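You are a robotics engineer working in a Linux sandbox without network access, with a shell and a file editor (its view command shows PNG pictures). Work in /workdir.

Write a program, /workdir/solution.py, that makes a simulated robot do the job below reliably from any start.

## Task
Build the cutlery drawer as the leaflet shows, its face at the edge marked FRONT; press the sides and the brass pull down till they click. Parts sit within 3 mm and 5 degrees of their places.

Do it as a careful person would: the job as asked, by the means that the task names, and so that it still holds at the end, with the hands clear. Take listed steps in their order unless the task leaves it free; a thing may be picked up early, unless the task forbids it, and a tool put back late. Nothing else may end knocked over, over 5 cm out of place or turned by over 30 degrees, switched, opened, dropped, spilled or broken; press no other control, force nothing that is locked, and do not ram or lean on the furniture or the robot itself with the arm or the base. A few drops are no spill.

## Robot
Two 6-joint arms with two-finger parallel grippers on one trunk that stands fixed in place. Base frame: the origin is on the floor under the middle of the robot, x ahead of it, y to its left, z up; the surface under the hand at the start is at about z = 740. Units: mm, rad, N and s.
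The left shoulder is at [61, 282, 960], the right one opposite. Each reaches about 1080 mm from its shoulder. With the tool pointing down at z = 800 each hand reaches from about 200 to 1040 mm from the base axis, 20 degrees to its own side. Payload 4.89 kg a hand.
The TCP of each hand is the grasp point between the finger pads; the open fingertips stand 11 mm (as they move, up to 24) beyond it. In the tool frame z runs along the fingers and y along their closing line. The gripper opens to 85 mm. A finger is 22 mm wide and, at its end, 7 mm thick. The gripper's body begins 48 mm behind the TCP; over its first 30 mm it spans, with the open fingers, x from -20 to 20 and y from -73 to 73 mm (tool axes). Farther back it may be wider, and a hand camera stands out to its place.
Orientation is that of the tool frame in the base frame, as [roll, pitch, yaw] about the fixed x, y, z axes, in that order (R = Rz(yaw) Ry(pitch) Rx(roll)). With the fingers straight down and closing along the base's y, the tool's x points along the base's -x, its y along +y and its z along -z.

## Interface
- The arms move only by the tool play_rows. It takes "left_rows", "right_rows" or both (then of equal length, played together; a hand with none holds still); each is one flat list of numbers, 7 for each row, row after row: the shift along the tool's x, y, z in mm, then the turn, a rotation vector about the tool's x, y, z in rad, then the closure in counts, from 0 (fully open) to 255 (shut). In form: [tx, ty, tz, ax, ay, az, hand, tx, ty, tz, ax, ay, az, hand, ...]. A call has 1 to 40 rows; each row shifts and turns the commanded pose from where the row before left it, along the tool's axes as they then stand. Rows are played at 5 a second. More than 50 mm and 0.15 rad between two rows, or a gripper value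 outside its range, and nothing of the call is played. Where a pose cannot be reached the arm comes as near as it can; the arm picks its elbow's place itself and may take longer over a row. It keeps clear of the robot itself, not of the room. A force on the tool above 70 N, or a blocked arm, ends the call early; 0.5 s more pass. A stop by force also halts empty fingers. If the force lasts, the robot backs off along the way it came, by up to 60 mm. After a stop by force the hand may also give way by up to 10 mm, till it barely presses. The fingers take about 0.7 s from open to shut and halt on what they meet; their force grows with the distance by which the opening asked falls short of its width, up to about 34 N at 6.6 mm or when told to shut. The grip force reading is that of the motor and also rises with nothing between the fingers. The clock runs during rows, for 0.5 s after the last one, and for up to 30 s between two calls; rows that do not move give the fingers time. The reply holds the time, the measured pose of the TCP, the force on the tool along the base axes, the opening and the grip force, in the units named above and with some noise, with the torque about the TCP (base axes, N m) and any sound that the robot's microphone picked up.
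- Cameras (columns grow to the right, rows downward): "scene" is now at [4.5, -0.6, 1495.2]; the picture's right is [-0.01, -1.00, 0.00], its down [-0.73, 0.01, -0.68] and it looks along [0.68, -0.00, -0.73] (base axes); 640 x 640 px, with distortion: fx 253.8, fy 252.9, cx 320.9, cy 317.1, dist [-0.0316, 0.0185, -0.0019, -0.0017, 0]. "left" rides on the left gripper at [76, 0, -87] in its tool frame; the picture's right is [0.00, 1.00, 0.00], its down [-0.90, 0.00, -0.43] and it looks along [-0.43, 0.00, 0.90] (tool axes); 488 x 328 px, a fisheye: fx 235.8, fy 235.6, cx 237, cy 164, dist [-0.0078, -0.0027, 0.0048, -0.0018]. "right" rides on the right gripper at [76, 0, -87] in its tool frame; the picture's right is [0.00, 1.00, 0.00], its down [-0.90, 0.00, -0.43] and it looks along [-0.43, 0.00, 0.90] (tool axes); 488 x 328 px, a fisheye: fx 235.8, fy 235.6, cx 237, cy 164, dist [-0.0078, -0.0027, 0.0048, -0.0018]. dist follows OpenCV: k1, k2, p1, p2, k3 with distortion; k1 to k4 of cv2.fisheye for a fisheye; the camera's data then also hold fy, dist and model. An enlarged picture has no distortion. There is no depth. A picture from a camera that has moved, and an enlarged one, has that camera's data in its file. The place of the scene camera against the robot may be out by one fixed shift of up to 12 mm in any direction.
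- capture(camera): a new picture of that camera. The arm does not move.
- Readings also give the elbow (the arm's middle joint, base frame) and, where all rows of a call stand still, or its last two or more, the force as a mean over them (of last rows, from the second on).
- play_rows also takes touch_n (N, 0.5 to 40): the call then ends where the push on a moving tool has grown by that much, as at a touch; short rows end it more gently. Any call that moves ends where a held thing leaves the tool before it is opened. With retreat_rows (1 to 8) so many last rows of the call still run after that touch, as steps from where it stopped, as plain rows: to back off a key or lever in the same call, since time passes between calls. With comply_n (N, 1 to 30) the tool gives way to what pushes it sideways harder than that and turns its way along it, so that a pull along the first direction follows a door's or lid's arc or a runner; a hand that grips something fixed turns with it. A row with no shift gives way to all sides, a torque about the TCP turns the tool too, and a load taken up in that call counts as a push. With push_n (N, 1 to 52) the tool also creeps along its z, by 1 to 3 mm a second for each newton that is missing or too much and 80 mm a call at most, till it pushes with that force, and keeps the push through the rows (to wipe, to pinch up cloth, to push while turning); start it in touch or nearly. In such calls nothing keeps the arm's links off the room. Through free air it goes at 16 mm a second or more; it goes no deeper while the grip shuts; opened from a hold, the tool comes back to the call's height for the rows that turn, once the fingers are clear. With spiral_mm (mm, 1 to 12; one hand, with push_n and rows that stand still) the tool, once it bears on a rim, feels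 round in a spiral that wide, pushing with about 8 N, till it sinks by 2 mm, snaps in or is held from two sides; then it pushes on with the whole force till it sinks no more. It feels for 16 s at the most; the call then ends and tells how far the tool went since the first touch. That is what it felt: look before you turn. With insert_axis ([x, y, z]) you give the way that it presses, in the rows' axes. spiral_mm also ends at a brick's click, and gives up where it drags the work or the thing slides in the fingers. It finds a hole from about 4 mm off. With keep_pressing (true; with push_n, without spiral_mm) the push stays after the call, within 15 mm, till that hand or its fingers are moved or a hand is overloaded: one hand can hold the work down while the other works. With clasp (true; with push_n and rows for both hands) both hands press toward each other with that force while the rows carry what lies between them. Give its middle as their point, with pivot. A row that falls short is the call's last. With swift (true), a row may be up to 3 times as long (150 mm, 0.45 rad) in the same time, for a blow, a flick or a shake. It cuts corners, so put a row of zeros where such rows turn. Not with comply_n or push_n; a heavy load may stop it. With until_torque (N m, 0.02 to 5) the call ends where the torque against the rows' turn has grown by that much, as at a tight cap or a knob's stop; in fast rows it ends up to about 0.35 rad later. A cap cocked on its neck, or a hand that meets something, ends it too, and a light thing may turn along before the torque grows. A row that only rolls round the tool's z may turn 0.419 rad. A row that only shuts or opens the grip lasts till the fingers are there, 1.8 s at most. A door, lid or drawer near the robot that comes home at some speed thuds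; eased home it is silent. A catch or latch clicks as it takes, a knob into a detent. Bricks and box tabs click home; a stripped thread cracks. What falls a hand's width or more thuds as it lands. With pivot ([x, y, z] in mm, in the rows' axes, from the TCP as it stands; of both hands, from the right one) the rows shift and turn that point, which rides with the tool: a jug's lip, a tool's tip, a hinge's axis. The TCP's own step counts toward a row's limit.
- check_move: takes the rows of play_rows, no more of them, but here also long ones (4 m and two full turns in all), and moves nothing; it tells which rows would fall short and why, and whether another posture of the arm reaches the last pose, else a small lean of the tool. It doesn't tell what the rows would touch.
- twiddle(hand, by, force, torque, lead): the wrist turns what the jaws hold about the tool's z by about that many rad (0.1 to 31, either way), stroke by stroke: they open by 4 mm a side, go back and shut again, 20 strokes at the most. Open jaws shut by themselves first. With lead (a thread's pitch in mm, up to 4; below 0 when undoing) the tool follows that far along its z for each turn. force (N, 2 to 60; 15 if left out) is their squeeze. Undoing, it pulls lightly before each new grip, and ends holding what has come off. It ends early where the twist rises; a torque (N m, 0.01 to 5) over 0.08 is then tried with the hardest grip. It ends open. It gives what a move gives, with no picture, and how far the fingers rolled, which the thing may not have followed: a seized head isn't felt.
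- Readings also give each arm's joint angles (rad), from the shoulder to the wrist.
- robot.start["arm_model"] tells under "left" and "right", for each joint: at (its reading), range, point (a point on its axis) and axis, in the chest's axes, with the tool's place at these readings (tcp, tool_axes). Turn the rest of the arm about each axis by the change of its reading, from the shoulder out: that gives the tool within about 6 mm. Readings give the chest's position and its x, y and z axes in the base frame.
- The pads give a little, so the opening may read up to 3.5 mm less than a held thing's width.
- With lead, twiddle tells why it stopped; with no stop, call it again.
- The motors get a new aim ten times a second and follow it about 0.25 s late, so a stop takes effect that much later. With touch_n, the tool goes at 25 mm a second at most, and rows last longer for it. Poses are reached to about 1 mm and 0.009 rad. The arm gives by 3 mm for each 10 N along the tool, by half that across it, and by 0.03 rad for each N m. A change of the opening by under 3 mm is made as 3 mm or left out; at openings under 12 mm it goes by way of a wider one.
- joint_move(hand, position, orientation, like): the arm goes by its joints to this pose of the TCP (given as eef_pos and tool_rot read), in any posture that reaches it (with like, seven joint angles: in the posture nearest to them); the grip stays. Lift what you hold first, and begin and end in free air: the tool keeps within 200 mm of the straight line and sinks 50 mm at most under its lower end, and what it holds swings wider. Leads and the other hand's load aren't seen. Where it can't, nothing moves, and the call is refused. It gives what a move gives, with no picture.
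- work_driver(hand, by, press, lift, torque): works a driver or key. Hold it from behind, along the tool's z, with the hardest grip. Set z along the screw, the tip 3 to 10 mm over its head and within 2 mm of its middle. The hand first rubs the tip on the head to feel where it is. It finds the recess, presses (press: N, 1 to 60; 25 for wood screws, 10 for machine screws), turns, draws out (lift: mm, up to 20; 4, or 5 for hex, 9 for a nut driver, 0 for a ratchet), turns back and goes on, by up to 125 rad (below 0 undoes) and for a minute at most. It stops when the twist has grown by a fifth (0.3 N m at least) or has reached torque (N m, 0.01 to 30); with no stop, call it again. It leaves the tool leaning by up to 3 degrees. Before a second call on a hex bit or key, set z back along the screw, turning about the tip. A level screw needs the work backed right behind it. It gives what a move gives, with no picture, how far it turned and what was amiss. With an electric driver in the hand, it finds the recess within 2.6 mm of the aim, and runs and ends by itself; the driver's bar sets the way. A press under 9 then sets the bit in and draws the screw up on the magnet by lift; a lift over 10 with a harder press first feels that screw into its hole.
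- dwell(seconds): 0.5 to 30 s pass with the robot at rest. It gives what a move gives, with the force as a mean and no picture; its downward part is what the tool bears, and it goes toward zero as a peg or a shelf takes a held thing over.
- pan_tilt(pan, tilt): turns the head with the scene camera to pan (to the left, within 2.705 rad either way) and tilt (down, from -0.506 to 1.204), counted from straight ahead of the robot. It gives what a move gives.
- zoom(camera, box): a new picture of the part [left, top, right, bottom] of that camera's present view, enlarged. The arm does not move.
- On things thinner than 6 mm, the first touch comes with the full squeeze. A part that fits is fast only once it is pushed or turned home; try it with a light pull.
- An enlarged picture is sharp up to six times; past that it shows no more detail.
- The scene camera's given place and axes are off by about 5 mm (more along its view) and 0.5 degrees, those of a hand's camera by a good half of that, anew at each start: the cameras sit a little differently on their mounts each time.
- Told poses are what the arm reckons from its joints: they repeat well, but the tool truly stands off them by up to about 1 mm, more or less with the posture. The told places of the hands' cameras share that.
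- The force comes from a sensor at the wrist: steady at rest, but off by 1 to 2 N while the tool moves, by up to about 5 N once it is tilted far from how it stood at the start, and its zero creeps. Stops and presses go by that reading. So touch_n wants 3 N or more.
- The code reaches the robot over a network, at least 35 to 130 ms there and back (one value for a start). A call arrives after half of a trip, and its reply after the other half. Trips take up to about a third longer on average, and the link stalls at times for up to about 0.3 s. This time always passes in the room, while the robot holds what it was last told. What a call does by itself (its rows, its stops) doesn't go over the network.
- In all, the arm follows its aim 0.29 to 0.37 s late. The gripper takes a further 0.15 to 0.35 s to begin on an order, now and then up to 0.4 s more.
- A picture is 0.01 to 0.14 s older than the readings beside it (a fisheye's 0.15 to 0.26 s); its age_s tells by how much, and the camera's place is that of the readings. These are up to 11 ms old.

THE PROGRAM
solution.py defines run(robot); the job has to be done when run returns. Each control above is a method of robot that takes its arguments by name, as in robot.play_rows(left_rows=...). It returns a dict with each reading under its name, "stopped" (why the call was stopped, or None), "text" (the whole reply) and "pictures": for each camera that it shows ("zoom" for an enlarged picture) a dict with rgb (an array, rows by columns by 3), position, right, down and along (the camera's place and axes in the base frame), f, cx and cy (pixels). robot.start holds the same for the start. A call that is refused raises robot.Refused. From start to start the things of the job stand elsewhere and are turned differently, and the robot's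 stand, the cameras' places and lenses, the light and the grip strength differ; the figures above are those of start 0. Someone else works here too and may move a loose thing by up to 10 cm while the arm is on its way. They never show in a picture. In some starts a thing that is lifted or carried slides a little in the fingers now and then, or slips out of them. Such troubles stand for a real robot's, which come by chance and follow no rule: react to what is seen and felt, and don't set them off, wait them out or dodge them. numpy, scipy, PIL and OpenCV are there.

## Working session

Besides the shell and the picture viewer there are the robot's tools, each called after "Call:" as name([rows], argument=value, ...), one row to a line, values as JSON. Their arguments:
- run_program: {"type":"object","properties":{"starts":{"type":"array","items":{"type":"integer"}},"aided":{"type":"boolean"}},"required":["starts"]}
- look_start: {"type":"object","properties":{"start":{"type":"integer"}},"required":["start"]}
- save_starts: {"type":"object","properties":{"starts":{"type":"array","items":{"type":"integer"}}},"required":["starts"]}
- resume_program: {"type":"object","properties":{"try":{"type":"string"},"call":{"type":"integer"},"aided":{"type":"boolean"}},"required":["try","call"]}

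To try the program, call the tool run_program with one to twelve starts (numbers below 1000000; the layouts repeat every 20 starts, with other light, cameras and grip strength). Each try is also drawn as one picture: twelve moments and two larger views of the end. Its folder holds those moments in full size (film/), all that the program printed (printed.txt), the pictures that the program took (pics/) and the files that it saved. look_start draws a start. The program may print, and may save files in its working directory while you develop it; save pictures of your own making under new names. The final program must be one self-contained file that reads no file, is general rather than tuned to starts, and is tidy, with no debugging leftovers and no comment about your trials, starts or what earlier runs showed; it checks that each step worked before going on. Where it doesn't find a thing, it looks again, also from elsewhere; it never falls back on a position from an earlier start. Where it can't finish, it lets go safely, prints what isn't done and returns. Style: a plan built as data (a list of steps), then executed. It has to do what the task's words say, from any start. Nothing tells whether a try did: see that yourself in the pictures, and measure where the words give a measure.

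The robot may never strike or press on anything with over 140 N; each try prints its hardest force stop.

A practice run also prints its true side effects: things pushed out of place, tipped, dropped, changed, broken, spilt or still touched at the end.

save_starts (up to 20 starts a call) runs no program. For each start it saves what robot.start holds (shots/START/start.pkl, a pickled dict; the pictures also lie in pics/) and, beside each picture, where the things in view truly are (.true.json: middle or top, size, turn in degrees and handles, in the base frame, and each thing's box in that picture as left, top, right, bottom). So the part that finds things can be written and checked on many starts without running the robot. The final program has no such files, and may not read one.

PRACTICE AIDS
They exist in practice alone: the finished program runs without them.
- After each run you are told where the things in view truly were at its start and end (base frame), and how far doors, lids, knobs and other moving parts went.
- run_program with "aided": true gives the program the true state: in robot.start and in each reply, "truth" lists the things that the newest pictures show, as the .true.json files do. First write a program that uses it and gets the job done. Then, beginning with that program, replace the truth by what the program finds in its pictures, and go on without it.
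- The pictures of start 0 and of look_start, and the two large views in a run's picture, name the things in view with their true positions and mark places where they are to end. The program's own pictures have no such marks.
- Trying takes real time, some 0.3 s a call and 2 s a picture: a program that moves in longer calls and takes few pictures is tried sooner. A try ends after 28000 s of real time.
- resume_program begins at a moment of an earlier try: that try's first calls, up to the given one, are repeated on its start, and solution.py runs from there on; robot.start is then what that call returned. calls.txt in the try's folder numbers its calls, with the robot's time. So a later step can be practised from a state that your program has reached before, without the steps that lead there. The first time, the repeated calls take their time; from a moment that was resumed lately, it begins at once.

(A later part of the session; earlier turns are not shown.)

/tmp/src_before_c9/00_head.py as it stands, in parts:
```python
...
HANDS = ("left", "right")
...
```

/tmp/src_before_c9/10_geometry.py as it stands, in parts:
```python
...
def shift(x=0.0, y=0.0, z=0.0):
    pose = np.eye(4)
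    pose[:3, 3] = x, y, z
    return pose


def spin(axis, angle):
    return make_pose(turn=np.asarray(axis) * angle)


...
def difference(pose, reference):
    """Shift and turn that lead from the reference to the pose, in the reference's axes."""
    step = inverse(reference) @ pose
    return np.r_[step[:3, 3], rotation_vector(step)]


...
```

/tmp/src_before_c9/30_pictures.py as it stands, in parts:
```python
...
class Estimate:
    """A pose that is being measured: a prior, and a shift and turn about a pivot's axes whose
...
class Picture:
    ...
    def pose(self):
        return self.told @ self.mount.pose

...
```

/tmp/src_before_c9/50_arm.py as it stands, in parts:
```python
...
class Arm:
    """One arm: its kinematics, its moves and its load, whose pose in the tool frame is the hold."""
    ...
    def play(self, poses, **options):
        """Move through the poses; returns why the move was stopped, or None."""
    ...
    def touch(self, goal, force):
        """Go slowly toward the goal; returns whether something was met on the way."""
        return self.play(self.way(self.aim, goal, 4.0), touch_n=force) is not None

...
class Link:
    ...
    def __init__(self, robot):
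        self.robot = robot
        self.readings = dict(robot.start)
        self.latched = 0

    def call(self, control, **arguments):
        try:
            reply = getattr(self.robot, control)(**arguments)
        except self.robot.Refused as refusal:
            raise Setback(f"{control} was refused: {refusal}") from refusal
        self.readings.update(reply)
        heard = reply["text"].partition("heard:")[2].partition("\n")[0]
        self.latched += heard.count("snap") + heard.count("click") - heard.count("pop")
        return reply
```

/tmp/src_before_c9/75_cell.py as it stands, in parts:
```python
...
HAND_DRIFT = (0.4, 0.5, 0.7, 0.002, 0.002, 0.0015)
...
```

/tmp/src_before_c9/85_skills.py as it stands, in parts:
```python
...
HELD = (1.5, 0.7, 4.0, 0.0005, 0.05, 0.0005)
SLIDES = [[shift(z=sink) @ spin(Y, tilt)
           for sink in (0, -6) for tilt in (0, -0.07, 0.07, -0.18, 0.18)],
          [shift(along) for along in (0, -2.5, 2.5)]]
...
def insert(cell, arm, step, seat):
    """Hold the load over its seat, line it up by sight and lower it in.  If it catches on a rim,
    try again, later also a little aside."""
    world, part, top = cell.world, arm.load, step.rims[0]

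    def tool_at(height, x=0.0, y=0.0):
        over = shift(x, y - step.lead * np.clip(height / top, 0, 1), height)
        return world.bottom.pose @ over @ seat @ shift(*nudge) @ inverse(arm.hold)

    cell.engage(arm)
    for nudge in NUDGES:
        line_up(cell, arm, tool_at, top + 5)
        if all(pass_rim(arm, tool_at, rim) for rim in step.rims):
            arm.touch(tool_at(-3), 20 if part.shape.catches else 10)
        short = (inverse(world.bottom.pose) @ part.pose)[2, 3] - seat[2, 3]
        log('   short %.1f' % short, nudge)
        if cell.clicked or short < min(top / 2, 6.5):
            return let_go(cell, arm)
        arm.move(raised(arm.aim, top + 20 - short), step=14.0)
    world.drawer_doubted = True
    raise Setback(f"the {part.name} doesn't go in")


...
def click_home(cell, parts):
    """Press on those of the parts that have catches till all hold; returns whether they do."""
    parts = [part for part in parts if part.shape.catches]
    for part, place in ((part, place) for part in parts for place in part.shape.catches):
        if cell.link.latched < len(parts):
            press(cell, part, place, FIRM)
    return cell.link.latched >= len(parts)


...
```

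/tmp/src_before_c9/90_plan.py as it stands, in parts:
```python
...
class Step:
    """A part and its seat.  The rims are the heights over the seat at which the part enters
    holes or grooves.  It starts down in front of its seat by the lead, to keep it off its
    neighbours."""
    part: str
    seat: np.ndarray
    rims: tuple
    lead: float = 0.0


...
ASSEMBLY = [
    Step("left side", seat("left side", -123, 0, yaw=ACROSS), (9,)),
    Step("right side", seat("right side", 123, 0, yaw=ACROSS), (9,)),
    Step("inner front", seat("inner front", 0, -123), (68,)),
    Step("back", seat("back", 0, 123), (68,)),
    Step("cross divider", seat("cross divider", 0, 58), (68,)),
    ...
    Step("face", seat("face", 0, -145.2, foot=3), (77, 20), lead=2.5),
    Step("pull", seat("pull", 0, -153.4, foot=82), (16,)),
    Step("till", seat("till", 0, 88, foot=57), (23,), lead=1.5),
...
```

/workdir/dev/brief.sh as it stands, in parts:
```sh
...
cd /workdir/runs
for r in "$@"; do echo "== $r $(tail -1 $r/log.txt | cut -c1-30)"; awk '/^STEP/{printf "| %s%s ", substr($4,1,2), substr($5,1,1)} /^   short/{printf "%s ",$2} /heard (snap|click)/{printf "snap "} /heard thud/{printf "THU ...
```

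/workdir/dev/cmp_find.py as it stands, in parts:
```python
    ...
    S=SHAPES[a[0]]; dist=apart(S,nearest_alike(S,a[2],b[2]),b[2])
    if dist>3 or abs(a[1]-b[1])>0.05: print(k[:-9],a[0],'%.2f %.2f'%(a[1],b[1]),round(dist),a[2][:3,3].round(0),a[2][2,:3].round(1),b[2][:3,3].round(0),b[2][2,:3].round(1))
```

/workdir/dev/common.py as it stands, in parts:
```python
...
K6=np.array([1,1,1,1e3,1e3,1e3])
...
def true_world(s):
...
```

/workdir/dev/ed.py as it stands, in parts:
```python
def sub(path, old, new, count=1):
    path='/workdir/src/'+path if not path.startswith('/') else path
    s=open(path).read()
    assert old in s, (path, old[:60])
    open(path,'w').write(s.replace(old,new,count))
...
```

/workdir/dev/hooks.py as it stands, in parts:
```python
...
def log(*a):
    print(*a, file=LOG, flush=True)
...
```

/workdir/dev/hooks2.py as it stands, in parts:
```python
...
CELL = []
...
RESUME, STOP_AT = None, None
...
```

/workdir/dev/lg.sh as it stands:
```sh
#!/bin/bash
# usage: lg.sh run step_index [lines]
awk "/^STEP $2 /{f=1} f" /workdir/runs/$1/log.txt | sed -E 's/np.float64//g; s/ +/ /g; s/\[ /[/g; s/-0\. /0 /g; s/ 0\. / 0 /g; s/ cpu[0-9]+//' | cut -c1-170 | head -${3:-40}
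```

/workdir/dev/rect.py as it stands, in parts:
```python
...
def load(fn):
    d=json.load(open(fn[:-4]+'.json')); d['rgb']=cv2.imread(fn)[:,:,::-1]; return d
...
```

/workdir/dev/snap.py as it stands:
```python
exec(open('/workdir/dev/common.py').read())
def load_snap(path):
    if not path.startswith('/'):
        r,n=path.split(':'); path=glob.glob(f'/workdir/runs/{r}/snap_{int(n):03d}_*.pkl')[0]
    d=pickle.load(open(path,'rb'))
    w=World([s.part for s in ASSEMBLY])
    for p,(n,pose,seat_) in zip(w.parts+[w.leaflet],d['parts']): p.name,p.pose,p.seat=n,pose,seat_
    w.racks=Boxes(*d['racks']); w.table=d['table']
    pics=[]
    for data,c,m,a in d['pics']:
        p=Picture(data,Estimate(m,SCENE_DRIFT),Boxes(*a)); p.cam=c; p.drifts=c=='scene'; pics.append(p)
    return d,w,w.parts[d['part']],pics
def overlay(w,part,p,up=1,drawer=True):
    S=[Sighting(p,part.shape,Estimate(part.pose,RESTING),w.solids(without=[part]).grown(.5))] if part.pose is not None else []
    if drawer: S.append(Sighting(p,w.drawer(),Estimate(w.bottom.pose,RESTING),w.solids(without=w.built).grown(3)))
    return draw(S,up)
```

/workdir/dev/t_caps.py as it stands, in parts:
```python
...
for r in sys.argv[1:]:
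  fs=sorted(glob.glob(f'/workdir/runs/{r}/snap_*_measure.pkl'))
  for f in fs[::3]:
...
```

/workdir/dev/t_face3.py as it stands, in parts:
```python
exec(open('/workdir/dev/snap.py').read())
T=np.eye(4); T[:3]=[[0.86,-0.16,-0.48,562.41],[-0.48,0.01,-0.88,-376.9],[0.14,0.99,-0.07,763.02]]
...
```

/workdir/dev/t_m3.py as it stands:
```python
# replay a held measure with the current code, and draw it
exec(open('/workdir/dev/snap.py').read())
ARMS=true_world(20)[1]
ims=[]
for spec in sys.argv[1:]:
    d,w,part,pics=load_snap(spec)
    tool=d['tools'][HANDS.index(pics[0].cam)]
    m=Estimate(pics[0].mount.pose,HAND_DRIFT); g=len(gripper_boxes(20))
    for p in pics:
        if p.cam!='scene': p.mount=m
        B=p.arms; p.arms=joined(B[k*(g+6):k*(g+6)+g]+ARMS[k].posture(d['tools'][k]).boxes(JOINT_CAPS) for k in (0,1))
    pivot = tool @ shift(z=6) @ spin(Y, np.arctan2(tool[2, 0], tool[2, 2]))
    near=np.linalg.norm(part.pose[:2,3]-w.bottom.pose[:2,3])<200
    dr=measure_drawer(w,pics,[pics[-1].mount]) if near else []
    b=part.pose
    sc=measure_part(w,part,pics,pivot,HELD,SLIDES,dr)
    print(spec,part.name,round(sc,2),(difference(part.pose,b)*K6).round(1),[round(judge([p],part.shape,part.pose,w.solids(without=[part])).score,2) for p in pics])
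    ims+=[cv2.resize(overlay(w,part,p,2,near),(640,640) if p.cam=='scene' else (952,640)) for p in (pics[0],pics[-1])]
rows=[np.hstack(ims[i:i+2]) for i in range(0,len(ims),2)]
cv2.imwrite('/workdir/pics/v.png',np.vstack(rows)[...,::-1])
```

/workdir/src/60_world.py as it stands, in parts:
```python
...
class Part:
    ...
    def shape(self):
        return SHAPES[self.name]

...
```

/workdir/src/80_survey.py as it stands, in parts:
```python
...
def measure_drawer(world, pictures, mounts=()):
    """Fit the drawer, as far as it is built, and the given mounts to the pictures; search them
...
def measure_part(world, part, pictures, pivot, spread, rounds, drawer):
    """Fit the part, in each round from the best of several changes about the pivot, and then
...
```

View /workdir/pics/v.png

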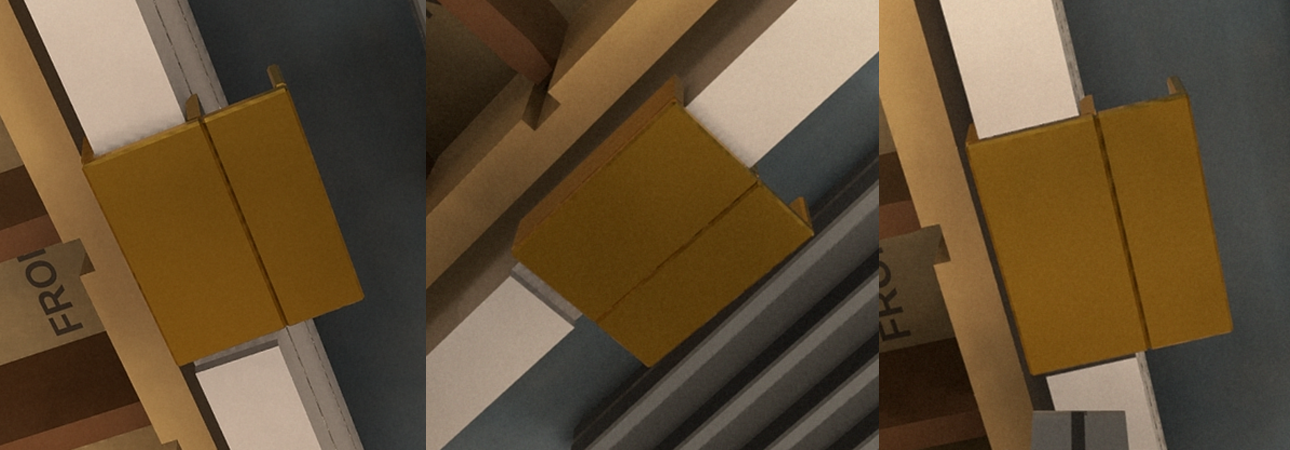

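```bash
cd /workdir && python3 - <<'E'
import sys,re; sys.path.insert(0,'dev')
from ed import *
sub('90_plan.py','''    neighbours."""
    part: str
    seat: np.ndarray
    rims: tuple
    lead: float = 0.0
''','''    neighbours.  Just over its seat it moves to and fro by the rub, to drop into a notch."""
    part: str
    seat: np.ndarray
    rims: tuple
    lead: float = 0.0
    rub: float = 0.0
''')
sub('90_plan.py','foot=82), (16,))','foot=82), (16,), rub=3.0)')
sub('85_skills.py','''            arm.touch(tool_at(-3), 20 if''','''            if step.rub:
                arm.touch(tool_at(1), 5)
                arm.play([tool_at(1, step.rub * x) for x in (0, 0.5, 1, 1, 0, -1, -1, -1, 0, 0)])
            arm.touch(tool_at(-3), 20 if''')
E
cat > dev/x_a.py <<'E'
RESUME=('023_start159',13); STOP_AT=14
NUDGES=((1.5,0),)+NUDGES
_pl=Arm.play
def _pl2(self,poses,**o):
    if len(poses)==10 and self.load and self.load.name=='pull' and not o:
        for k in (slice(0,1),slice(1,4),slice(4,8),slice(8,10)):
            r=_pl(self,poses[k]); log('   rub',difference(self.load.pose,CELL[0].world.bottom.pose@ASSEMBLY[11].seat)[:3],self.force)
        return r
    return _pl(self,poses,**o)
Arm.play=_pl2
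E
bash dev/build.sh dev/hooks.py dev/hooks2.py dev/x_a.py
```

```text
(no output)
```

Call:
resume_program(try="023_start159", call=447)

```text
start 159: the program ran to its end; ended at 1117 s after 261 calls; force stops 0; side effects: none; picture: runs/025_start159/film.png
truly, at the start (base frame, mm): drawer bottom middle [733.0, 29.0, 746.0], turned -175.0 degrees; inner front middle [625.0, -295.0, 784.0], turned -90.0 degrees; drawer back middle [670.0, -295.0, 784.0], turned -90.0 degrees; cross divider middle [518.0, -118.0, 762.0], turned -121.0 degrees; long divider middle [715.0, 310.0, 772.0], turned 0.0 degrees; long divider middle [715.0, 348.0, 772.0], turned 0.0 degrees; long divider middle [715.0, 386.0, 772.0], turned 0.0 degrees; short divider middle [669.0, 424.0, 772.0], turned 0.0 degrees; short divider middle [761.0, 424.0, 772.0], turned 0.0 degrees; drawer face middle [732.0, -295.0, 797.0], turned -90.0 degrees; top till middle [926.0, -271.0, 751.0], turned 26.0 degrees; left drawer side middle [715.0, 269.0, 779.0], turned -90.0 degrees; right drawer side middle [715.0, 225.0, 779.0], turned -90.0 degrees; edge pull middle [958.0, 444.0, 748.0], turned 11.0 degrees
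truly, at the end (base frame, mm): drawer bottom middle [680.0, -2.0, 746.0], turned 178.0 degrees; inner front middle [685.0, 122.0, 786.0], turned 178.0 degrees; drawer back middle [675.0, -125.0, 786.0], turned 178.0 degrees; cross divider middle [678.0, -60.0, 774.0], turned 178.0 degrees; long divider middle [739.0, 29.0, 774.0], turned -92.0 degrees; long divider middle [623.0, 32.0, 774.0], turned -92.0 degrees; long divider middle [681.0, 30.0, 774.0], turned -92.0 degrees; short divider middle [715.0, -94.0, 774.0], turned -92.0 degrees; short divider middle [637.0, -91.0, 774.0], turned -92.0 degrees; drawer face middle [684.0, 132.0, 790.0], turned 178.0 degrees; top till middle [926.0, -271.0, 751.0], turned 26.0 degrees; left drawer side middle [803.0, -6.0, 782.0], turned 178.0 degrees; right drawer side middle [557.0, 3.0, 782.0], turned 178.0 degrees; edge pull middle [685.0, 153.0, 829.0], turned 178.0 degrees; leaflet middle [1003.0, 53.0, 873.0], turned -88.0 degrees
```

```bash
cd /workdir && bash dev/lg.sh 025_start159 13 60 | grep -v -E "pressing|scores|confirm" | tail -28
```

```text
STEP 13 #447 pull
[745s #447] build_in pull
[745s #447] park pull
[745s #447] pick pull
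[769s #461] set_down left 
 part 0.77 [1.1 0.3 -0.3 -17.7 0 0.1] err None
[778s #470] pick pull
transfer left 1.8621761296754462
[797s #481] insert left pull 
 drawer 0.62
 part 0.78 [-2.1 -0.1 -0.3 0 -24.3 0 ] err None drawer [-0.3 0.3 0.2] err None
 drawer 0.62
 part 0.76 [0 0.4 0.2 0 4.1 0 ] err None drawer [0.6 0.1 -0.3] err None
 reach [0. 0.3 0.3 0.5 -4.8 3.3]
 rim 16 force [-0.5 -0.6 0.8] [0.09, -0.07, 0.0] None
 rub [1.23 0.08 2.66] [-2.4 0.7 4. ]
 rub [3.28 0.06 2.86] [1.5 -0.1 3.3]
 rub [-0.1 -0.08 2.64] [-4.2 0.4 5. ]
 rub [0.68 0.06 2.76] [1. 0.4 3.4]
 short 2.7 (1.5, 0)
[828s #502] secure pull pull
[828s #502] press pull 
 pressed [0.1 -1.4 -0.6] [-2.2 12.4 51.3] excess -1.4
[843s #512] press pull 
 pressed [0.1 -1.5 -0.7] [-0.4 12.3 50.6] excess -1.5
[855s #521] press left side 
 pressed [-0.3 0 -0.2] [-2.4 0.1 52.5] excess 0.6
[871s #531] press left side 
```

```bash
cd /workdir && bash dev/lg.sh 025_start159 13 400 | grep -v -E "pressing|scores|confirm|press (left|right)" | tail -n +28 | grep -v "excess [0-9]" | head -50; bash dev/lg.sh 023_start159 12 40 | grep -E "off|part|short"; ls runs/025_start159 | grep snap
```

```text
 pressed [-0.1 0.3 -0.9] [-3. 0.5 52.7] excess -0.4
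[941s #578] inspect pull 
 drawer 0.62
 part 0.65 [1.3 -1.3 0.8 52.5 -1.1 8.3] err None drawer [-2.1 1.3 -2. ] err None
 off [1.1 -1.3 0.8 52.5 -1.1 7.9]
SETBACK the pull doesn't go home
[946s #584] get_clear
[946s #584] build_in pull
[946s #584] secure pull pull
[946s #584] press pull 
 pressed [0.5 -2.1 -1.4] [-0.9 13.4 50.1] excess -1.3
[963s #594] press pull 
 pressed [-0.5 -1.9 -1.4] [1.2 15.8 53.5] excess -1.2
 pressed [-0.5 0 -0.5] [-0.3 -0.2 51.5] excess -0.1
[1061s #659] inspect pull 
 drawer 0.62
 part 0.63 [1. -1.5 0.3 25.5 17.8 3.1] err None drawer [-1.1 1.6 -0.4] err None
 off [0.6 -1.5 0.3 25.5 17.8 2.6]
[1066s #666] pick pull
transfer left 0.0011827815550464512
[1081s #677] insert left pull 
 drawer 0.59
 part 0.74 [0.8 -0.1 0 0 -85.4 0 ] err None drawer [0.6 -0.8 0.2] err None
 drawer 0.60
 part 0.74 [-0.7 0.5 -0.6 0 2.8 0.1] err None drawer [0.2 0.3 -0.1] err None
 reach [-0.4 0.1 0.2 -1.8 0 -3.3]
 rim 16 force [-0.6 -0.9 0.5] [0.13, -0.08, 0.0] None
 rub [0.83 -0.24 1.53] [-0.6 -0.7 1.8]
 rub [3.52 -0.13 1.23] [0.9 0.3 2.7]
 rub [-1.61 0.16 0.53] [-0.6 -0.8 -0.7]
 rub [0.69 -0.45 0.64] [3.1 -1.8 -1.7]
 short -0.5 (1.5, 0)
[1105s #697] secure pull pull
[1105s #697] press pull 
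 call 703 play_rows | | heard snap
 pressed [0.2 -0.6 -1.8] [-2.1 7.9 28.2] excess -0.4
[1116s #704] inspect pull 
 drawer 0.64
 part 0.77 [1.4 -0.6 -0.3 6.4 17. 1.6] err None drawer [-0.1 0.7 0.8] err None
 off [0.9 -0.8 -0.3 6.4 17. 1. ]
end 1117 708 cpu 17.987875641
 part 0.69 [-0.1 -0.4 0.4 -0.3 2.4 -0.1] err None drawer [0 0 -0.2] err None
 part 0.70 [0.1 0 -0.2 -0.2 -0.1 -0.2] err None drawer [0.3 -0.3 1.7] err None
 short -0.5 (0, 0)
 part 0.78 [-0.8 0.4 -0.5 7.5 0 0.1] err None drawer [0.5 0.1 -1.7] err None
 off [-1.1 0.4 -0.5 7.5 0 0.4]
 part 0.77 [1.2 0.2 0.3 -14.4 0 0 ] err None
snap_454_confirm.pkl
snap_457_confirm.pkl
snap_465_measure.pkl
snap_474_confirm.pkl
snap_477_confirm.pkl
snap_485_measure.pkl
snap_490_measure.pkl
snap_584_measure.pkl
snap_666_measure.pkl
snap_670_confirm.pkl
snap_673_confirm.pkl
snap_681_measure.pkl
snap_685_measure.pkl
snap_708_measure.pkl
```

```bash
cd /workdir && export OMP_NUM_THREADS=1 OPENBLAS_NUM_THREADS=1 && python3 - <<'E'
import sys,re; sys.path.insert(0,'dev')
from ed import *
sub('90_plan.py','rub=3.0','rub=3.5')
sub('50_arm.py','        self.latched = 0\n','        self.latched, self.popped = 0, False\n')
sub('50_arm.py','''- heard.count("pop")
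''','''- heard.count("pop")
        self.popped |= "pop" in heard
''')
sub('85_skills.py','''    """Press on those of the parts that have catches till all hold; returns whether they do."""
    parts = [part for part in parts if part.shape.catches]
    for part, place in ((part, place) for part in parts for place in part.shape.catches):
''','''    """Press on the first of the parts, and on all of them if a catch has popped open, till all
    catches hold; returns whether they do."""
    parts = [part for part in parts if part.shape.catches]
    suspects = parts if cell.link.popped else parts[:1]
    for part, place in ((part, place) for part in suspects for place in part.shape.catches):
''')
E
bash dev/lg.sh 023_start142 4 32; python3 dev/t_m3.py 023_start142:130 023_start142:146
```

```text
STEP 4 #115 inner front
[196s #115] build_in inner front
[196s #115] pick inner front
 scores ((0.86), (0.86))
 confirm [-1.7 1. 0 0. 0 -1.4] err None
 scores ((0.9), (0.88))
 confirm [0.5 -0.1 0 0. 0 0.2] err None
transfer right 0.15942850740051775
[212s #125] insert right inner front 
 drawer 0.82
 part 0.35 [1.7 0.4 -4.5 0 0.9 -0.2] err None drawer [0.4 0.1 0.5] err None
 drawer 0.85
 part 0.33 [0.1 0 -0.1 0 0 -0.1] err None drawer [-0.1 -0.3 -0.6] err None
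 reach [0.9 0.4 -0.9 3.7 2.8 2.9]
 rim 68 force [1.9 -0.7 -0.3] [-0.02, 0.26, 0.06] None
 short 44.8 (0, 0)
 drawer 0.82
 part 0.41 [-6.4 0.8 -6.3 -0.1 258.8 0 ] err None drawer [0.1 0 -0.6] err None
 drawer 0.87
 part 0.60 [-0.1 0 -0.3 0 0.2 0 ] err None drawer [0.3 0.5 0.2] err None
 reach [-0.2 0.3 -0.4 1. -3.1 -2.4]
 rim 68 force [0.5 0 -0.2] [0.01, 0.08, -0.01] None
 short 4.4 (0, 0)
[259s #158] secure inner front inner front
[259s #158] inspect inner front 
 drawer 0.90
 part 0.82 [0.3 0 0.4 -1.3 -1.8 -1.4] err None drawer [0.3 -0.6 1.6] err None
 off [0.4 0.3 0.3 -1.3 -1.8 -1.3]
STEP 5 #161 back
[261s #161] build_in back
[261s #161] pick back
 scores ((0.88), (0.88))
023_start142:130 inner front 0.35 [ 1.8  0.4 -4.5 -0.   1.1 -0.2] [np.float64(0.33), np.float64(0.36)]
023_start142:146 inner front 0.41 [ -6.3   0.8  -6.4  -0.1 259.4  -0. ] [np.float64(0.6), np.float64(0.39)]
```

View /workdir/pics/v.png

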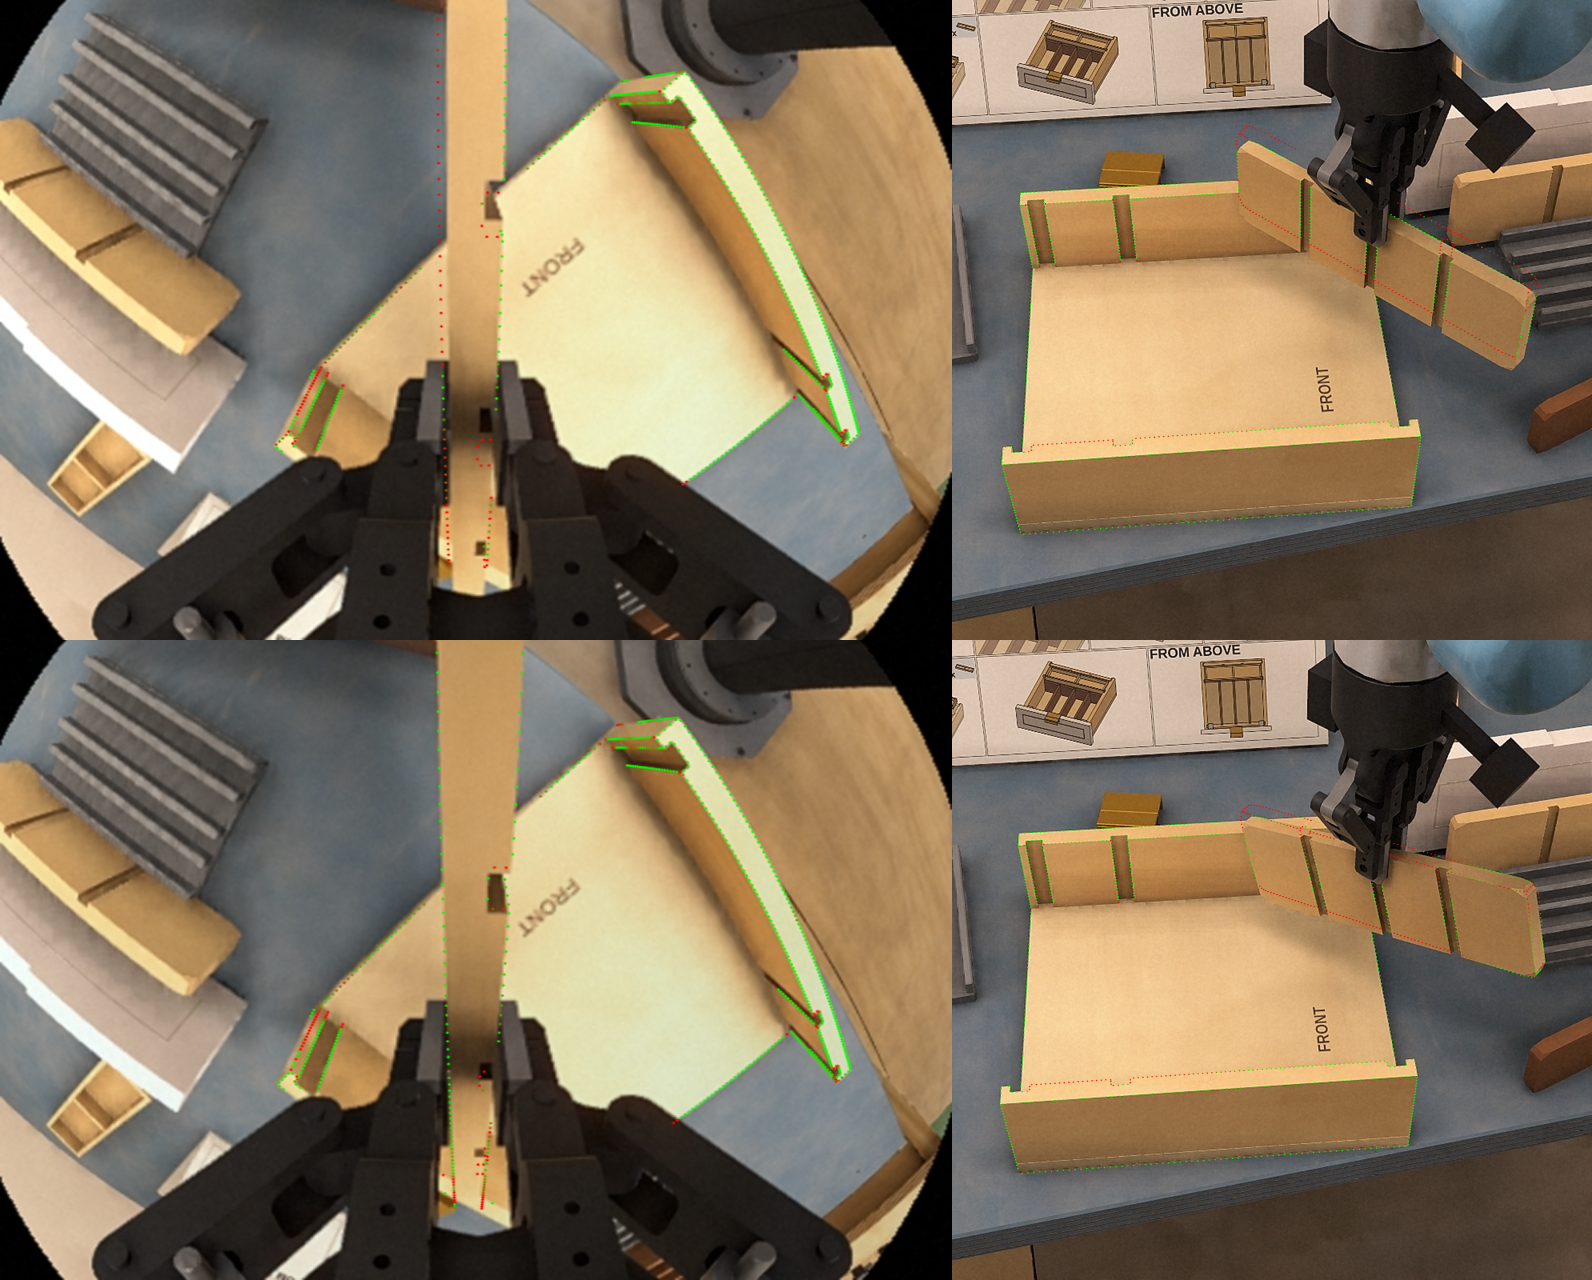

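```bash
cd /workdir && export OMP_NUM_THREADS=1 OPENBLAS_NUM_THREADS=1 && cat > dev/t_m4.py <<'E'
# held measures with low ratings: does a wider search help?
exec(open('/workdir/dev/snap.py').read())
import re
ARMS=true_world(20)[1]
FAR=[[shift(z=sink) @ spin(Y, tilt) for sink in (0,6,-6,-12,-18) for tilt in (0,-0.08,0.08,-0.2,0.2)],SLIDES[1]]
allr=[]
for run in sorted(glob.glob('/workdir/runs/02[23]_*')):
    snaps=sorted(glob.glob(run+'/snap_*_measure.pkl'),key=lambda f:int(f.split('_')[-2])); ctx=''; L=[]
    for l in open(run+'/log.txt'):
        if l.startswith('['): ctx=l.split('] ')[1].split()[0]
        if l.startswith('   part '): L.append((ctx,float(l.split()[1])))
    if len(L)!=len(snaps): print(run,len(L),len(snaps)); continue
    for f,(ctx,r) in zip(snaps,L):
        if ctx=='inspect': continue
        allr.append(r)
        if r>0.56: continue
        d,w,part,pics=load_snap(f)
        tool=d['tools'][HANDS.index(pics[0].cam)]
        m=Estimate(pics[0].mount.pose,HAND_DRIFT)
        for p in pics:
            if p.cam!='scene': p.mount=m
        pivot = tool @ shift(z=6) @ spin(Y, np.arctan2(tool[2, 0], tool[2, 2]))
        try: dr=measure_drawer(w,pics,[pics[-1].mount]) if ctx=='insert' else []
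        except Setback: dr=[]
        b=part.pose; s1=measure_part(w,part,pics,pivot,HELD,SLIDES,dr); c=part.pose
        s2=measure_part(w,part,pics,pivot,HELD,FAR,dr)
        print(f[14:-12],part.name,ctx,r,'%.2f %.2f'%(s1,s2),(difference(c,b)*K6)[[0,2,4]].round(0),(difference(part.pose,c)*K6)[[0,2,4]].round(0),flush=True)
print(len(allr),np.percentile(allr,[1,2,5,10,25,50]))
E
python3 dev/t_m4.py
```

```text
022_start120/snap_072 left side insert 0.4 0.40 0.86 [ 1. -2. -5.] [ -1. -14.   2.]
022_start120/snap_077 left side insert 0.27 0.83 0.85 [ -2. -13. -11.] [-1.  1.  2.]
022_start125/snap_120 right side insert 0.32 0.85 0.85 [-0. -0. -1.] [-0.  0.  0.]
022_start125/snap_154 inner front insert 0.55 0.82 0.82 [-1.  0.  1.] [-0.  0.  0.]
022_start125/snap_237 long divider insert 0.47 0.80 0.81 [ 1. -0.  4.] [-0. -0.  1.]
022_start125/snap_270 long divider insert 0.56 0.79 0.80 [  1.   1. -17.] [-0. -0.  1.]
022_start125/snap_332 short divider insert 0.56 0.65 0.64 [-0. -0.  4.] [ 0. -0.  1.]
022_start125/snap_337 short divider insert 0.4 0.59 0.58 [ 0.  0. 14.] [  0.  -1. -58.]
022_start125/snap_372 short divider insert 0.48 0.66 0.66 [ 1. -0. 15.] [ 0. -0.  1.]
022_start125/snap_405 face insert 0.5 0.77 0.78 [-0.  0. -1.] [-0.  0. -0.]
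022_start128/snap_130 right side insert 0.45 0.76 0.81 [  6.   2. -30.] [-3. -1. 16.]
022_start128/snap_245 long divider insert 0.53 0.79 0.79 [ 2. -1.  7.] [-1.  1. -1.]
022_start128/snap_288 long divider insert 0.39 0.76 0.76 [-0. -1. 13.] [ 0. -0. -0.]
022_start128/snap_318 long divider insert 0.43 0.80 0.80 [  1.  -1. -22.] [-1. -0.  7.]
022_start128/snap_346 short divider insert 0.42 0.48 0.48 [1. 0. 7.] [-0. -0. -3.]
022_start128/snap_351 short divider insert 0.34 0.49 0.49 [ 0. -0. -6.] [-1. -1.  2.]
022_start128/snap_380 short divider insert 0.49 0.63 0.65 [ 1.  0. -0.] [0. 0. 1.]
022_start128/snap_385 short divider insert 0.34 0.51 0.51 [  0.   0. -12.] [ 0.  0. -1.]
022_start129/snap_121 right side insert 0.12 0.82 0.84 [-2.  2.  5.] [ 1. -0. -3.]
022_start129/snap_235 long divider insert 0.49 0.67 0.67 [ 1. -0. -4.] [-0.  0.  0.]
022_start129/snap_239 long divider insert 0.38 0.74 0.74 [ 0. -0. -9.] [ 0. -0. -0.]
022_start129/snap_269 long divider insert 0.28 0.77 0.78 [ 0. -0.  9.] [ 0.  0. -1.]
022_start129/snap_297 long divider insert 0.5 0.73 0.73 [ 0. -0. -4.] [0. 0. 0.]
022_start129/snap_301 long divider insert 0.34 0.75 0.76 [ -0.  -1. -19.] [ 0. -1. -8.]
022_start129/snap_329 short divider insert 0.46 0.59 0.58 [-1.  0.  5.] [-0.  0. -0.]
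022_start129/snap_334 short divider insert 0.33 0.48 0.48 [ 3. -2. 15.] [ -1.   0. -17.]
022_start129/snap_345 short divider insert 0.48 0.57 0.57 [ 0. -1. -6.] [ 1. -0.  2.]
022_start129/snap_350 short divider insert 0.33 0.49 0.49 [ 2. -1. 27.] [ -1.   0. -15.]
022_start129/snap_379 short divider insert 0.41 0.59 0.59 [-1.  0. -6.] [0. 0. 7.]
022_start129/snap_384 short divider insert 0.31 0.62 0.62 [  1.   0. -11.] [ 0.  0. -2.]
022_start129/snap_399 short divider insert 0.37 0.57 0.57 [  1.   0. -11.] [-0.  0.  0.]
022_start129/snap_404 short divider insert 0.33 0.59 0.59 [  2.   1. -19.] [ 0.  0. -0.]
022_start129/snap_417 short divider insert 0.39 0.60 0.60 [ 2.  2. -7.] [-0. -0. -2.]
022_start129/snap_423 short divider insert 0.34 0.50 0.50 [  1.   1. -23.] [-1. -1. -7.]
022_start129/snap_437 short divider insert 0.44 0.61 0.62 [  1.   2. -14.] [-0. -0. -0.]
022_start129/snap_442 short divider insert 0.33 0.56 0.56 [ 2.  1. -5.] [ -2.  -1. -17.]
022_start129/snap_453 short divider insert 0.45 0.59 0.60 [  1.   1. -11.] [0. 0. 0.]
022_start129/snap_458 short divider insert 0.3 0.59 0.59 [ 1.  0. -5.] [0. 0. 3.]
022_start129/snap_472 short divider insert 0.45 0.65 0.65 [ 1.  1. -7.] [ 0.  0. -0.]
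022_start129/snap_477 short divider insert 0.37 0.59 0.58 [ -0.  -0. -28.] [-0. -0. 30.]
022_start131/snap_145 inner front insert 0.34 0.80 0.80 [-1.  0.  2.] [-0.  0. -0.]
022_start131/snap_148 inner front insert 0.54 0.80 0.81 [0. 0. 0.] [-0.  0. -0.]
022_start131/snap_231 long divider insert 0.54 0.72 0.72 [ 1.  0. -1.] [0. 0. 0.]
022_start131/snap_330 short divider insert 0.5 0.49 0.51 [   2.   -2. -107.] [-0. -0.  1.]
022_start131/snap_364 short divider insert 0.53 0.60 0.59 [ 1. -0. -3.] [-1.  1. 13.]
022_start132/snap_234 cross divider insert 0.46 0.76 0.76 [-0.  0.  0.] [-0.  0.  1.]
022_start132/snap_346 short divider insert 0.54 0.62 0.63 [-0.  0.  1.] [ 0. -0.  1.]
022_start132/snap_351 short divider insert 0.52 0.64 0.64 [-0. -0.  0.] [-0.  0. -0.]
022_start132/snap_420 face insert 0.56 0.67 0.68 [-1. -0.  3.] [0. 0. 1.]
022_start133/snap_052 left side insert 0.56 0.62 0.72 [  1.   6. -39.] [ 3. -3. 45.]
022_start133/snap_057 left side insert 0.48 0.72 0.74 [  3.   2. -23.] [-1. -3. -9.]
022_start133/snap_061 left side insert 0.48 0.69 0.78 [  4.   1. -29.] [-2. -1. 22.]
022_start133/snap_064 left side insert 0.5 0.73 0.77 [  3.   1. -18.] [-5. -1. 23.]
022_start133/snap_067 left side insert 0.49 0.72 0.78 [ -0.   1. -18.] [-4. -1. 20.]
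022_start133/snap_076 left side insert 0.43 0.66 0.67 [ -1.   4. -42.] [-1. -0.  8.]
022_start133/snap_227 right side pick 0.55 0.71 0.76 [-0. -0.  0.] [ 0.  0. -0.]
022_start133/snap_258 right side pick 0.54 0.65 0.70 [-1. -2.  0.] [0. 0. 0.]
022_start133/snap_266 right side pick 0.55 0.64 0.70 [ 2. -1.  1.] [-1.  1.  0.]
022_start133/snap_272 right side pick 0.55 0.58 0.68 [-1. -0.  0.] [-1. -1.  0.]
022_start133/snap_294 right side insert 0.34 0.85 0.85 [-2.  0.  1.] [-0. -0. -0.]
022_start133/snap_409 long divider insert 0.45 0.75 0.77 [ 1. -6.  8.] [-0.  0. -1.]
022_start133/snap_441 long divider insert 0.28 0.76 0.75 [-1.  1.  5.] [ 1. -0. -1.]
022_start133/snap_468 long divider insert 0.49 0.78 0.77 [-1.  0. -5.] [ 0. -0.  0.]
022_start133/snap_473 long divider insert 0.51 0.81 0.80 [-0.  0.  8.] [-1.  0.  0.]
022_start133/snap_501 short divider insert 0.5 0.69 0.69 [-1.  0.  2.] [ 0. -0.  5.]
022_start133/snap_506 short divider insert 0.24 0.55 0.56 [ 1. -0. 12.] [ 1. -1. -5.]
022_start133/snap_535 short divider insert 0.44 0.53 0.54 [-1. -2.  1.] [-0.  0. -2.]
022_start133/snap_540 short divider insert 0.18 0.55 0.55 [-1.  1.  6.] [ 1. -1. -0.]
022_start135/snap_108 right side pick 0.56 0.58 0.64 [ 2. -1. -0.] [-2. -0. -0.]
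022_start136/snap_078 left side insert 0.24 0.79 0.88 [-2.  1.  5.] [ 0. -0. -2.]
022_start136/snap_081 left side insert 0.3 0.68 0.80 [ -2.  10. -19.] [  0.   3. 110.]
022_start136/snap_084 left side insert 0.3 0.85 0.89 [-3. 13. 74.] [-0.  0.  1.]
022_start136/snap_087 left side insert 0.3 0.77 0.88 [ 1. 11. 22.] [-4.  0. 29.]
022_start136/snap_090 left side insert 0.36 0.77 0.89 [-5. 14. 58.] [ 0.  1. 27.]
022_start137/snap_250 long divider insert 0.45 0.73 0.76 [-0. -1. -8.] [1. 0. 2.]
022_start137/snap_311 long divider insert 0.5 0.74 0.77 [ 0. -1. -4.] [-1. -1.  2.]
022_start137/snap_341 short divider insert 0.47 0.46 0.52 [ 3. -3. 11.] [ 0. -0.  9.]
022_start137/snap_346 short divider insert 0.38 0.50 0.52 [ 0. -0.  1.] [-1.  0. -0.]
022_start137/snap_382 short divider insert 0.37 0.52 0.52 [ 1. -1.  2.] [ 0. -0. -2.]
022_start137/snap_448 pull insert 0.51 0.56 0.57 [ 4.  0. -7.] [-1. -0.  0.]
022_start137/snap_452 pull insert 0.51 0.56 0.57 [ 0. -0.  3.] [-1. -0. -0.]
022_start138/snap_131 inner front insert 0.37 0.69 0.82 [ 1. -0. -1.] [-1.  1.  0.]
022_start138/snap_313 short divider insert 0.44 0.47 0.47 [1. 0. 6.] [ 0.  0. -0.]
022_start138/snap_319 short divider insert 0.46 0.49 0.49 [ 0. -0. -2.] [ 0. -0. -0.]
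022_start138/snap_348 short divider insert 0.44 0.46 0.46 [-1.  0. -5.] [ 0. -0.  1.]
022_start138/snap_352 short divider insert 0.42 0.45 0.45 [-1. -0. -5.] [0. 0. 2.]
023_start120/snap_282 long divider insert 0.32 0.73 0.74 [-1.  0. 13.] [ 0. -0.  3.]
023_start120/snap_414 short divider insert 0.37 0.48 0.50 [  -0.   -1. -104.] [  1.  -1. -20.]
023_start131/snap_272 long divider insert 0.53 0.75 0.77 [  0.  -0. -13.] [ 0. -0. -3.]
023_start131/snap_336 long divider insert 0.42 0.68 0.70 [ -1.   3. -66.] [-1.  0.  1.]
023_start131/snap_352 long divider insert 0.52 0.76 0.77 [-1.  0. -5.] [-0.  0.  6.]
023_start131/snap_423 short divider insert 0.55 0.58 0.60 [ -1.  -2. 115.] [ 0.  0. -0.]
023_start133/snap_059 left side insert 0.5 0.54 0.70 [   5.    4. -132.] [  1.   4. 140.]
023_start133/snap_072 left side insert 0.51 0.56 0.70 [   6.    4. -128.] [ -1.   3. 140.]
023_start133/snap_085 left side insert 0.5 0.58 0.67 [   5.    4. -111.] [ 0.  2. 10.]
023_start133/snap_270 long divider insert 0.56 0.75 0.75 [  0.   0. -11.] [-0.  0.  2.]
023_start133/snap_371 short divider insert 0.53 0.53 0.53 [-1.  1. 15.] [ 1. -0.  7.]
023_start133/snap_390 short divider insert 0.53 0.54 0.55 [-1.  1. 28.] [-0.  0.  3.]
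023_start133/snap_424 short divider insert 0.33 0.34 0.54 [ -1.  -8. -40.] [  0. -11.  -9.]
023_start133/snap_429 short divider insert 0.35 0.53 0.55 [  1. -10.  -8.] [-1.  0. -4.]
023_start135/snap_218 long divider insert 0.37 0.37 0.70 [  -0.   -6. -204.] [ -3. -14. 195.]
023_start135/snap_223 long divider insert 0.44 0.75 0.79 [ -2. -15. 199.] [-1.  0. -0.]
023_start135/snap_268 long divider insert 0.49 0.73 0.74 [-2. -4.  1.] [ 1.  1. -1.]
023_start135/snap_333 short divider insert 0.52 0.64 0.64 [-1. -1. -5.] [-0. -0.  2.]
023_start135/snap_385 short divider insert 0.54 0.61 0.62 [ 1. -1. -3.] [ 0. -0. -1.]
023_start136/snap_083 left side insert 0.21 0.68 0.90 [-1. -1.  3.] [-1.  1.  2.]
023_start136/snap_086 left side insert 0.36 0.85 0.90 [-2.  0.  7.] [ 0. -0. -1.]
023_start136/snap_352 short divider insert 0.56 0.62 0.63 [-1.  0. 10.] [ 1. -0. -1.]
023_start136/snap_386 short divider insert 0.45 0.49 0.49 [  1.  -0. -13.] [ 0.  0. -1.]
023_start141/snap_347 short divider insert 0.31 0.51 0.51 [   0.   -1. -109.] [-0.  0.  2.]
023_start141/snap_386 short divider insert 0.5 0.50 0.51 [-1. -0.  2.] [ 1. -0. -3.]
023_start141/snap_391 short divider insert 0.47 0.52 0.52 [ 0. -1.  1.] [ 0. -0. -1.]
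023_start142/snap_130 inner front insert 0.35 0.35 0.83 [ 2. -5.  1.] [ -0. -12.   2.]
023_start142/snap_135 inner front insert 0.33 0.72 0.76 [ -3. -12.  55.] [ 0. -0. -0.]
023_start142/snap_146 inner front insert 0.41 0.41 0.80 [ -6.  -6. 259.] [ 1. -5. 51.]
023_start142/snap_265 cross divider insert 0.38 0.73 0.75 [ 1. -3. 54.] [ 0. -0.  0.]
023_start142/snap_376 short divider insert 0.52 0.52 0.51 [ 1. -0. -1.] [-0.  0. -0.]
023_start142/snap_380 short divider insert 0.5 0.50 0.50 [0. 0. 2.] [ 0. -0.  1.]
023_start142/snap_408 short divider insert 0.5 0.49 0.49 [-1. -0. -2.] [-0. -0. -1.]
023_start142/snap_413 short divider insert 0.49 0.49 0.49 [ 0.  0. -6.] [-0. -0. -0.]
023_start144/snap_353 short divider insert 0.54 0.54 0.55 [  0.  -6. -17.] [ 1. -0.  7.]
023_start144/snap_358 short divider insert 0.45 0.57 0.59 [  -1.   -1. -104.] [ 1. -1. -7.]
023_start144/snap_395 short divider insert 0.56 0.58 0.57 [-2. -1. -2.] [ 1.  1. -6.]
023_start147/snap_377 cross divider set_down 0.42 0.42 0.48 [ -2. -10. -39.] [ 2. -0. 13.]
023_start150/snap_078 left side insert 0.54 0.78 0.84 [  4.   2. -12.] [-2. -1.  6.]
023_start150/snap_256 long divider insert 0.52 0.79 0.79 [-1. -1. 23.] [-0. -1.  9.]
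023_start150/snap_314 short divider insert 0.55 0.55 0.56 [-4.  1. -2.] [ 0.  0. -4.]
023_start150/snap_319 short divider insert 0.47 0.52 0.52 [ -1.  -2. 117.] [-1. -1. 11.]
023_start150/snap_350 short divider insert 0.52 0.52 0.52 [-0.  0.  5.] [-0. -0. -0.]
023_start150/snap_356 short divider insert 0.49 0.51 0.51 [ -1.  -2. 115.] [-1. -1.  9.]
023_start154/snap_098 left side insert 0.48 0.87 0.90 [ 1. -0.  1.] [-0.  0.  1.]
023_start154/snap_320 long divider insert 0.55 0.73 0.73 [ 2. -1. -1.] [-1.  1.  2.]
023_start159/snap_203 back insert 0.53 0.73 0.77 [ 0.  0. -3.] [1. 0. 0.]
023_start159/snap_233 cross divider insert 0.52 0.74 0.76 [ 0. -0. -7.] [-0. -0.  1.]
641 [0.28 0.31 0.37 0.45 0.6  0.72]
```

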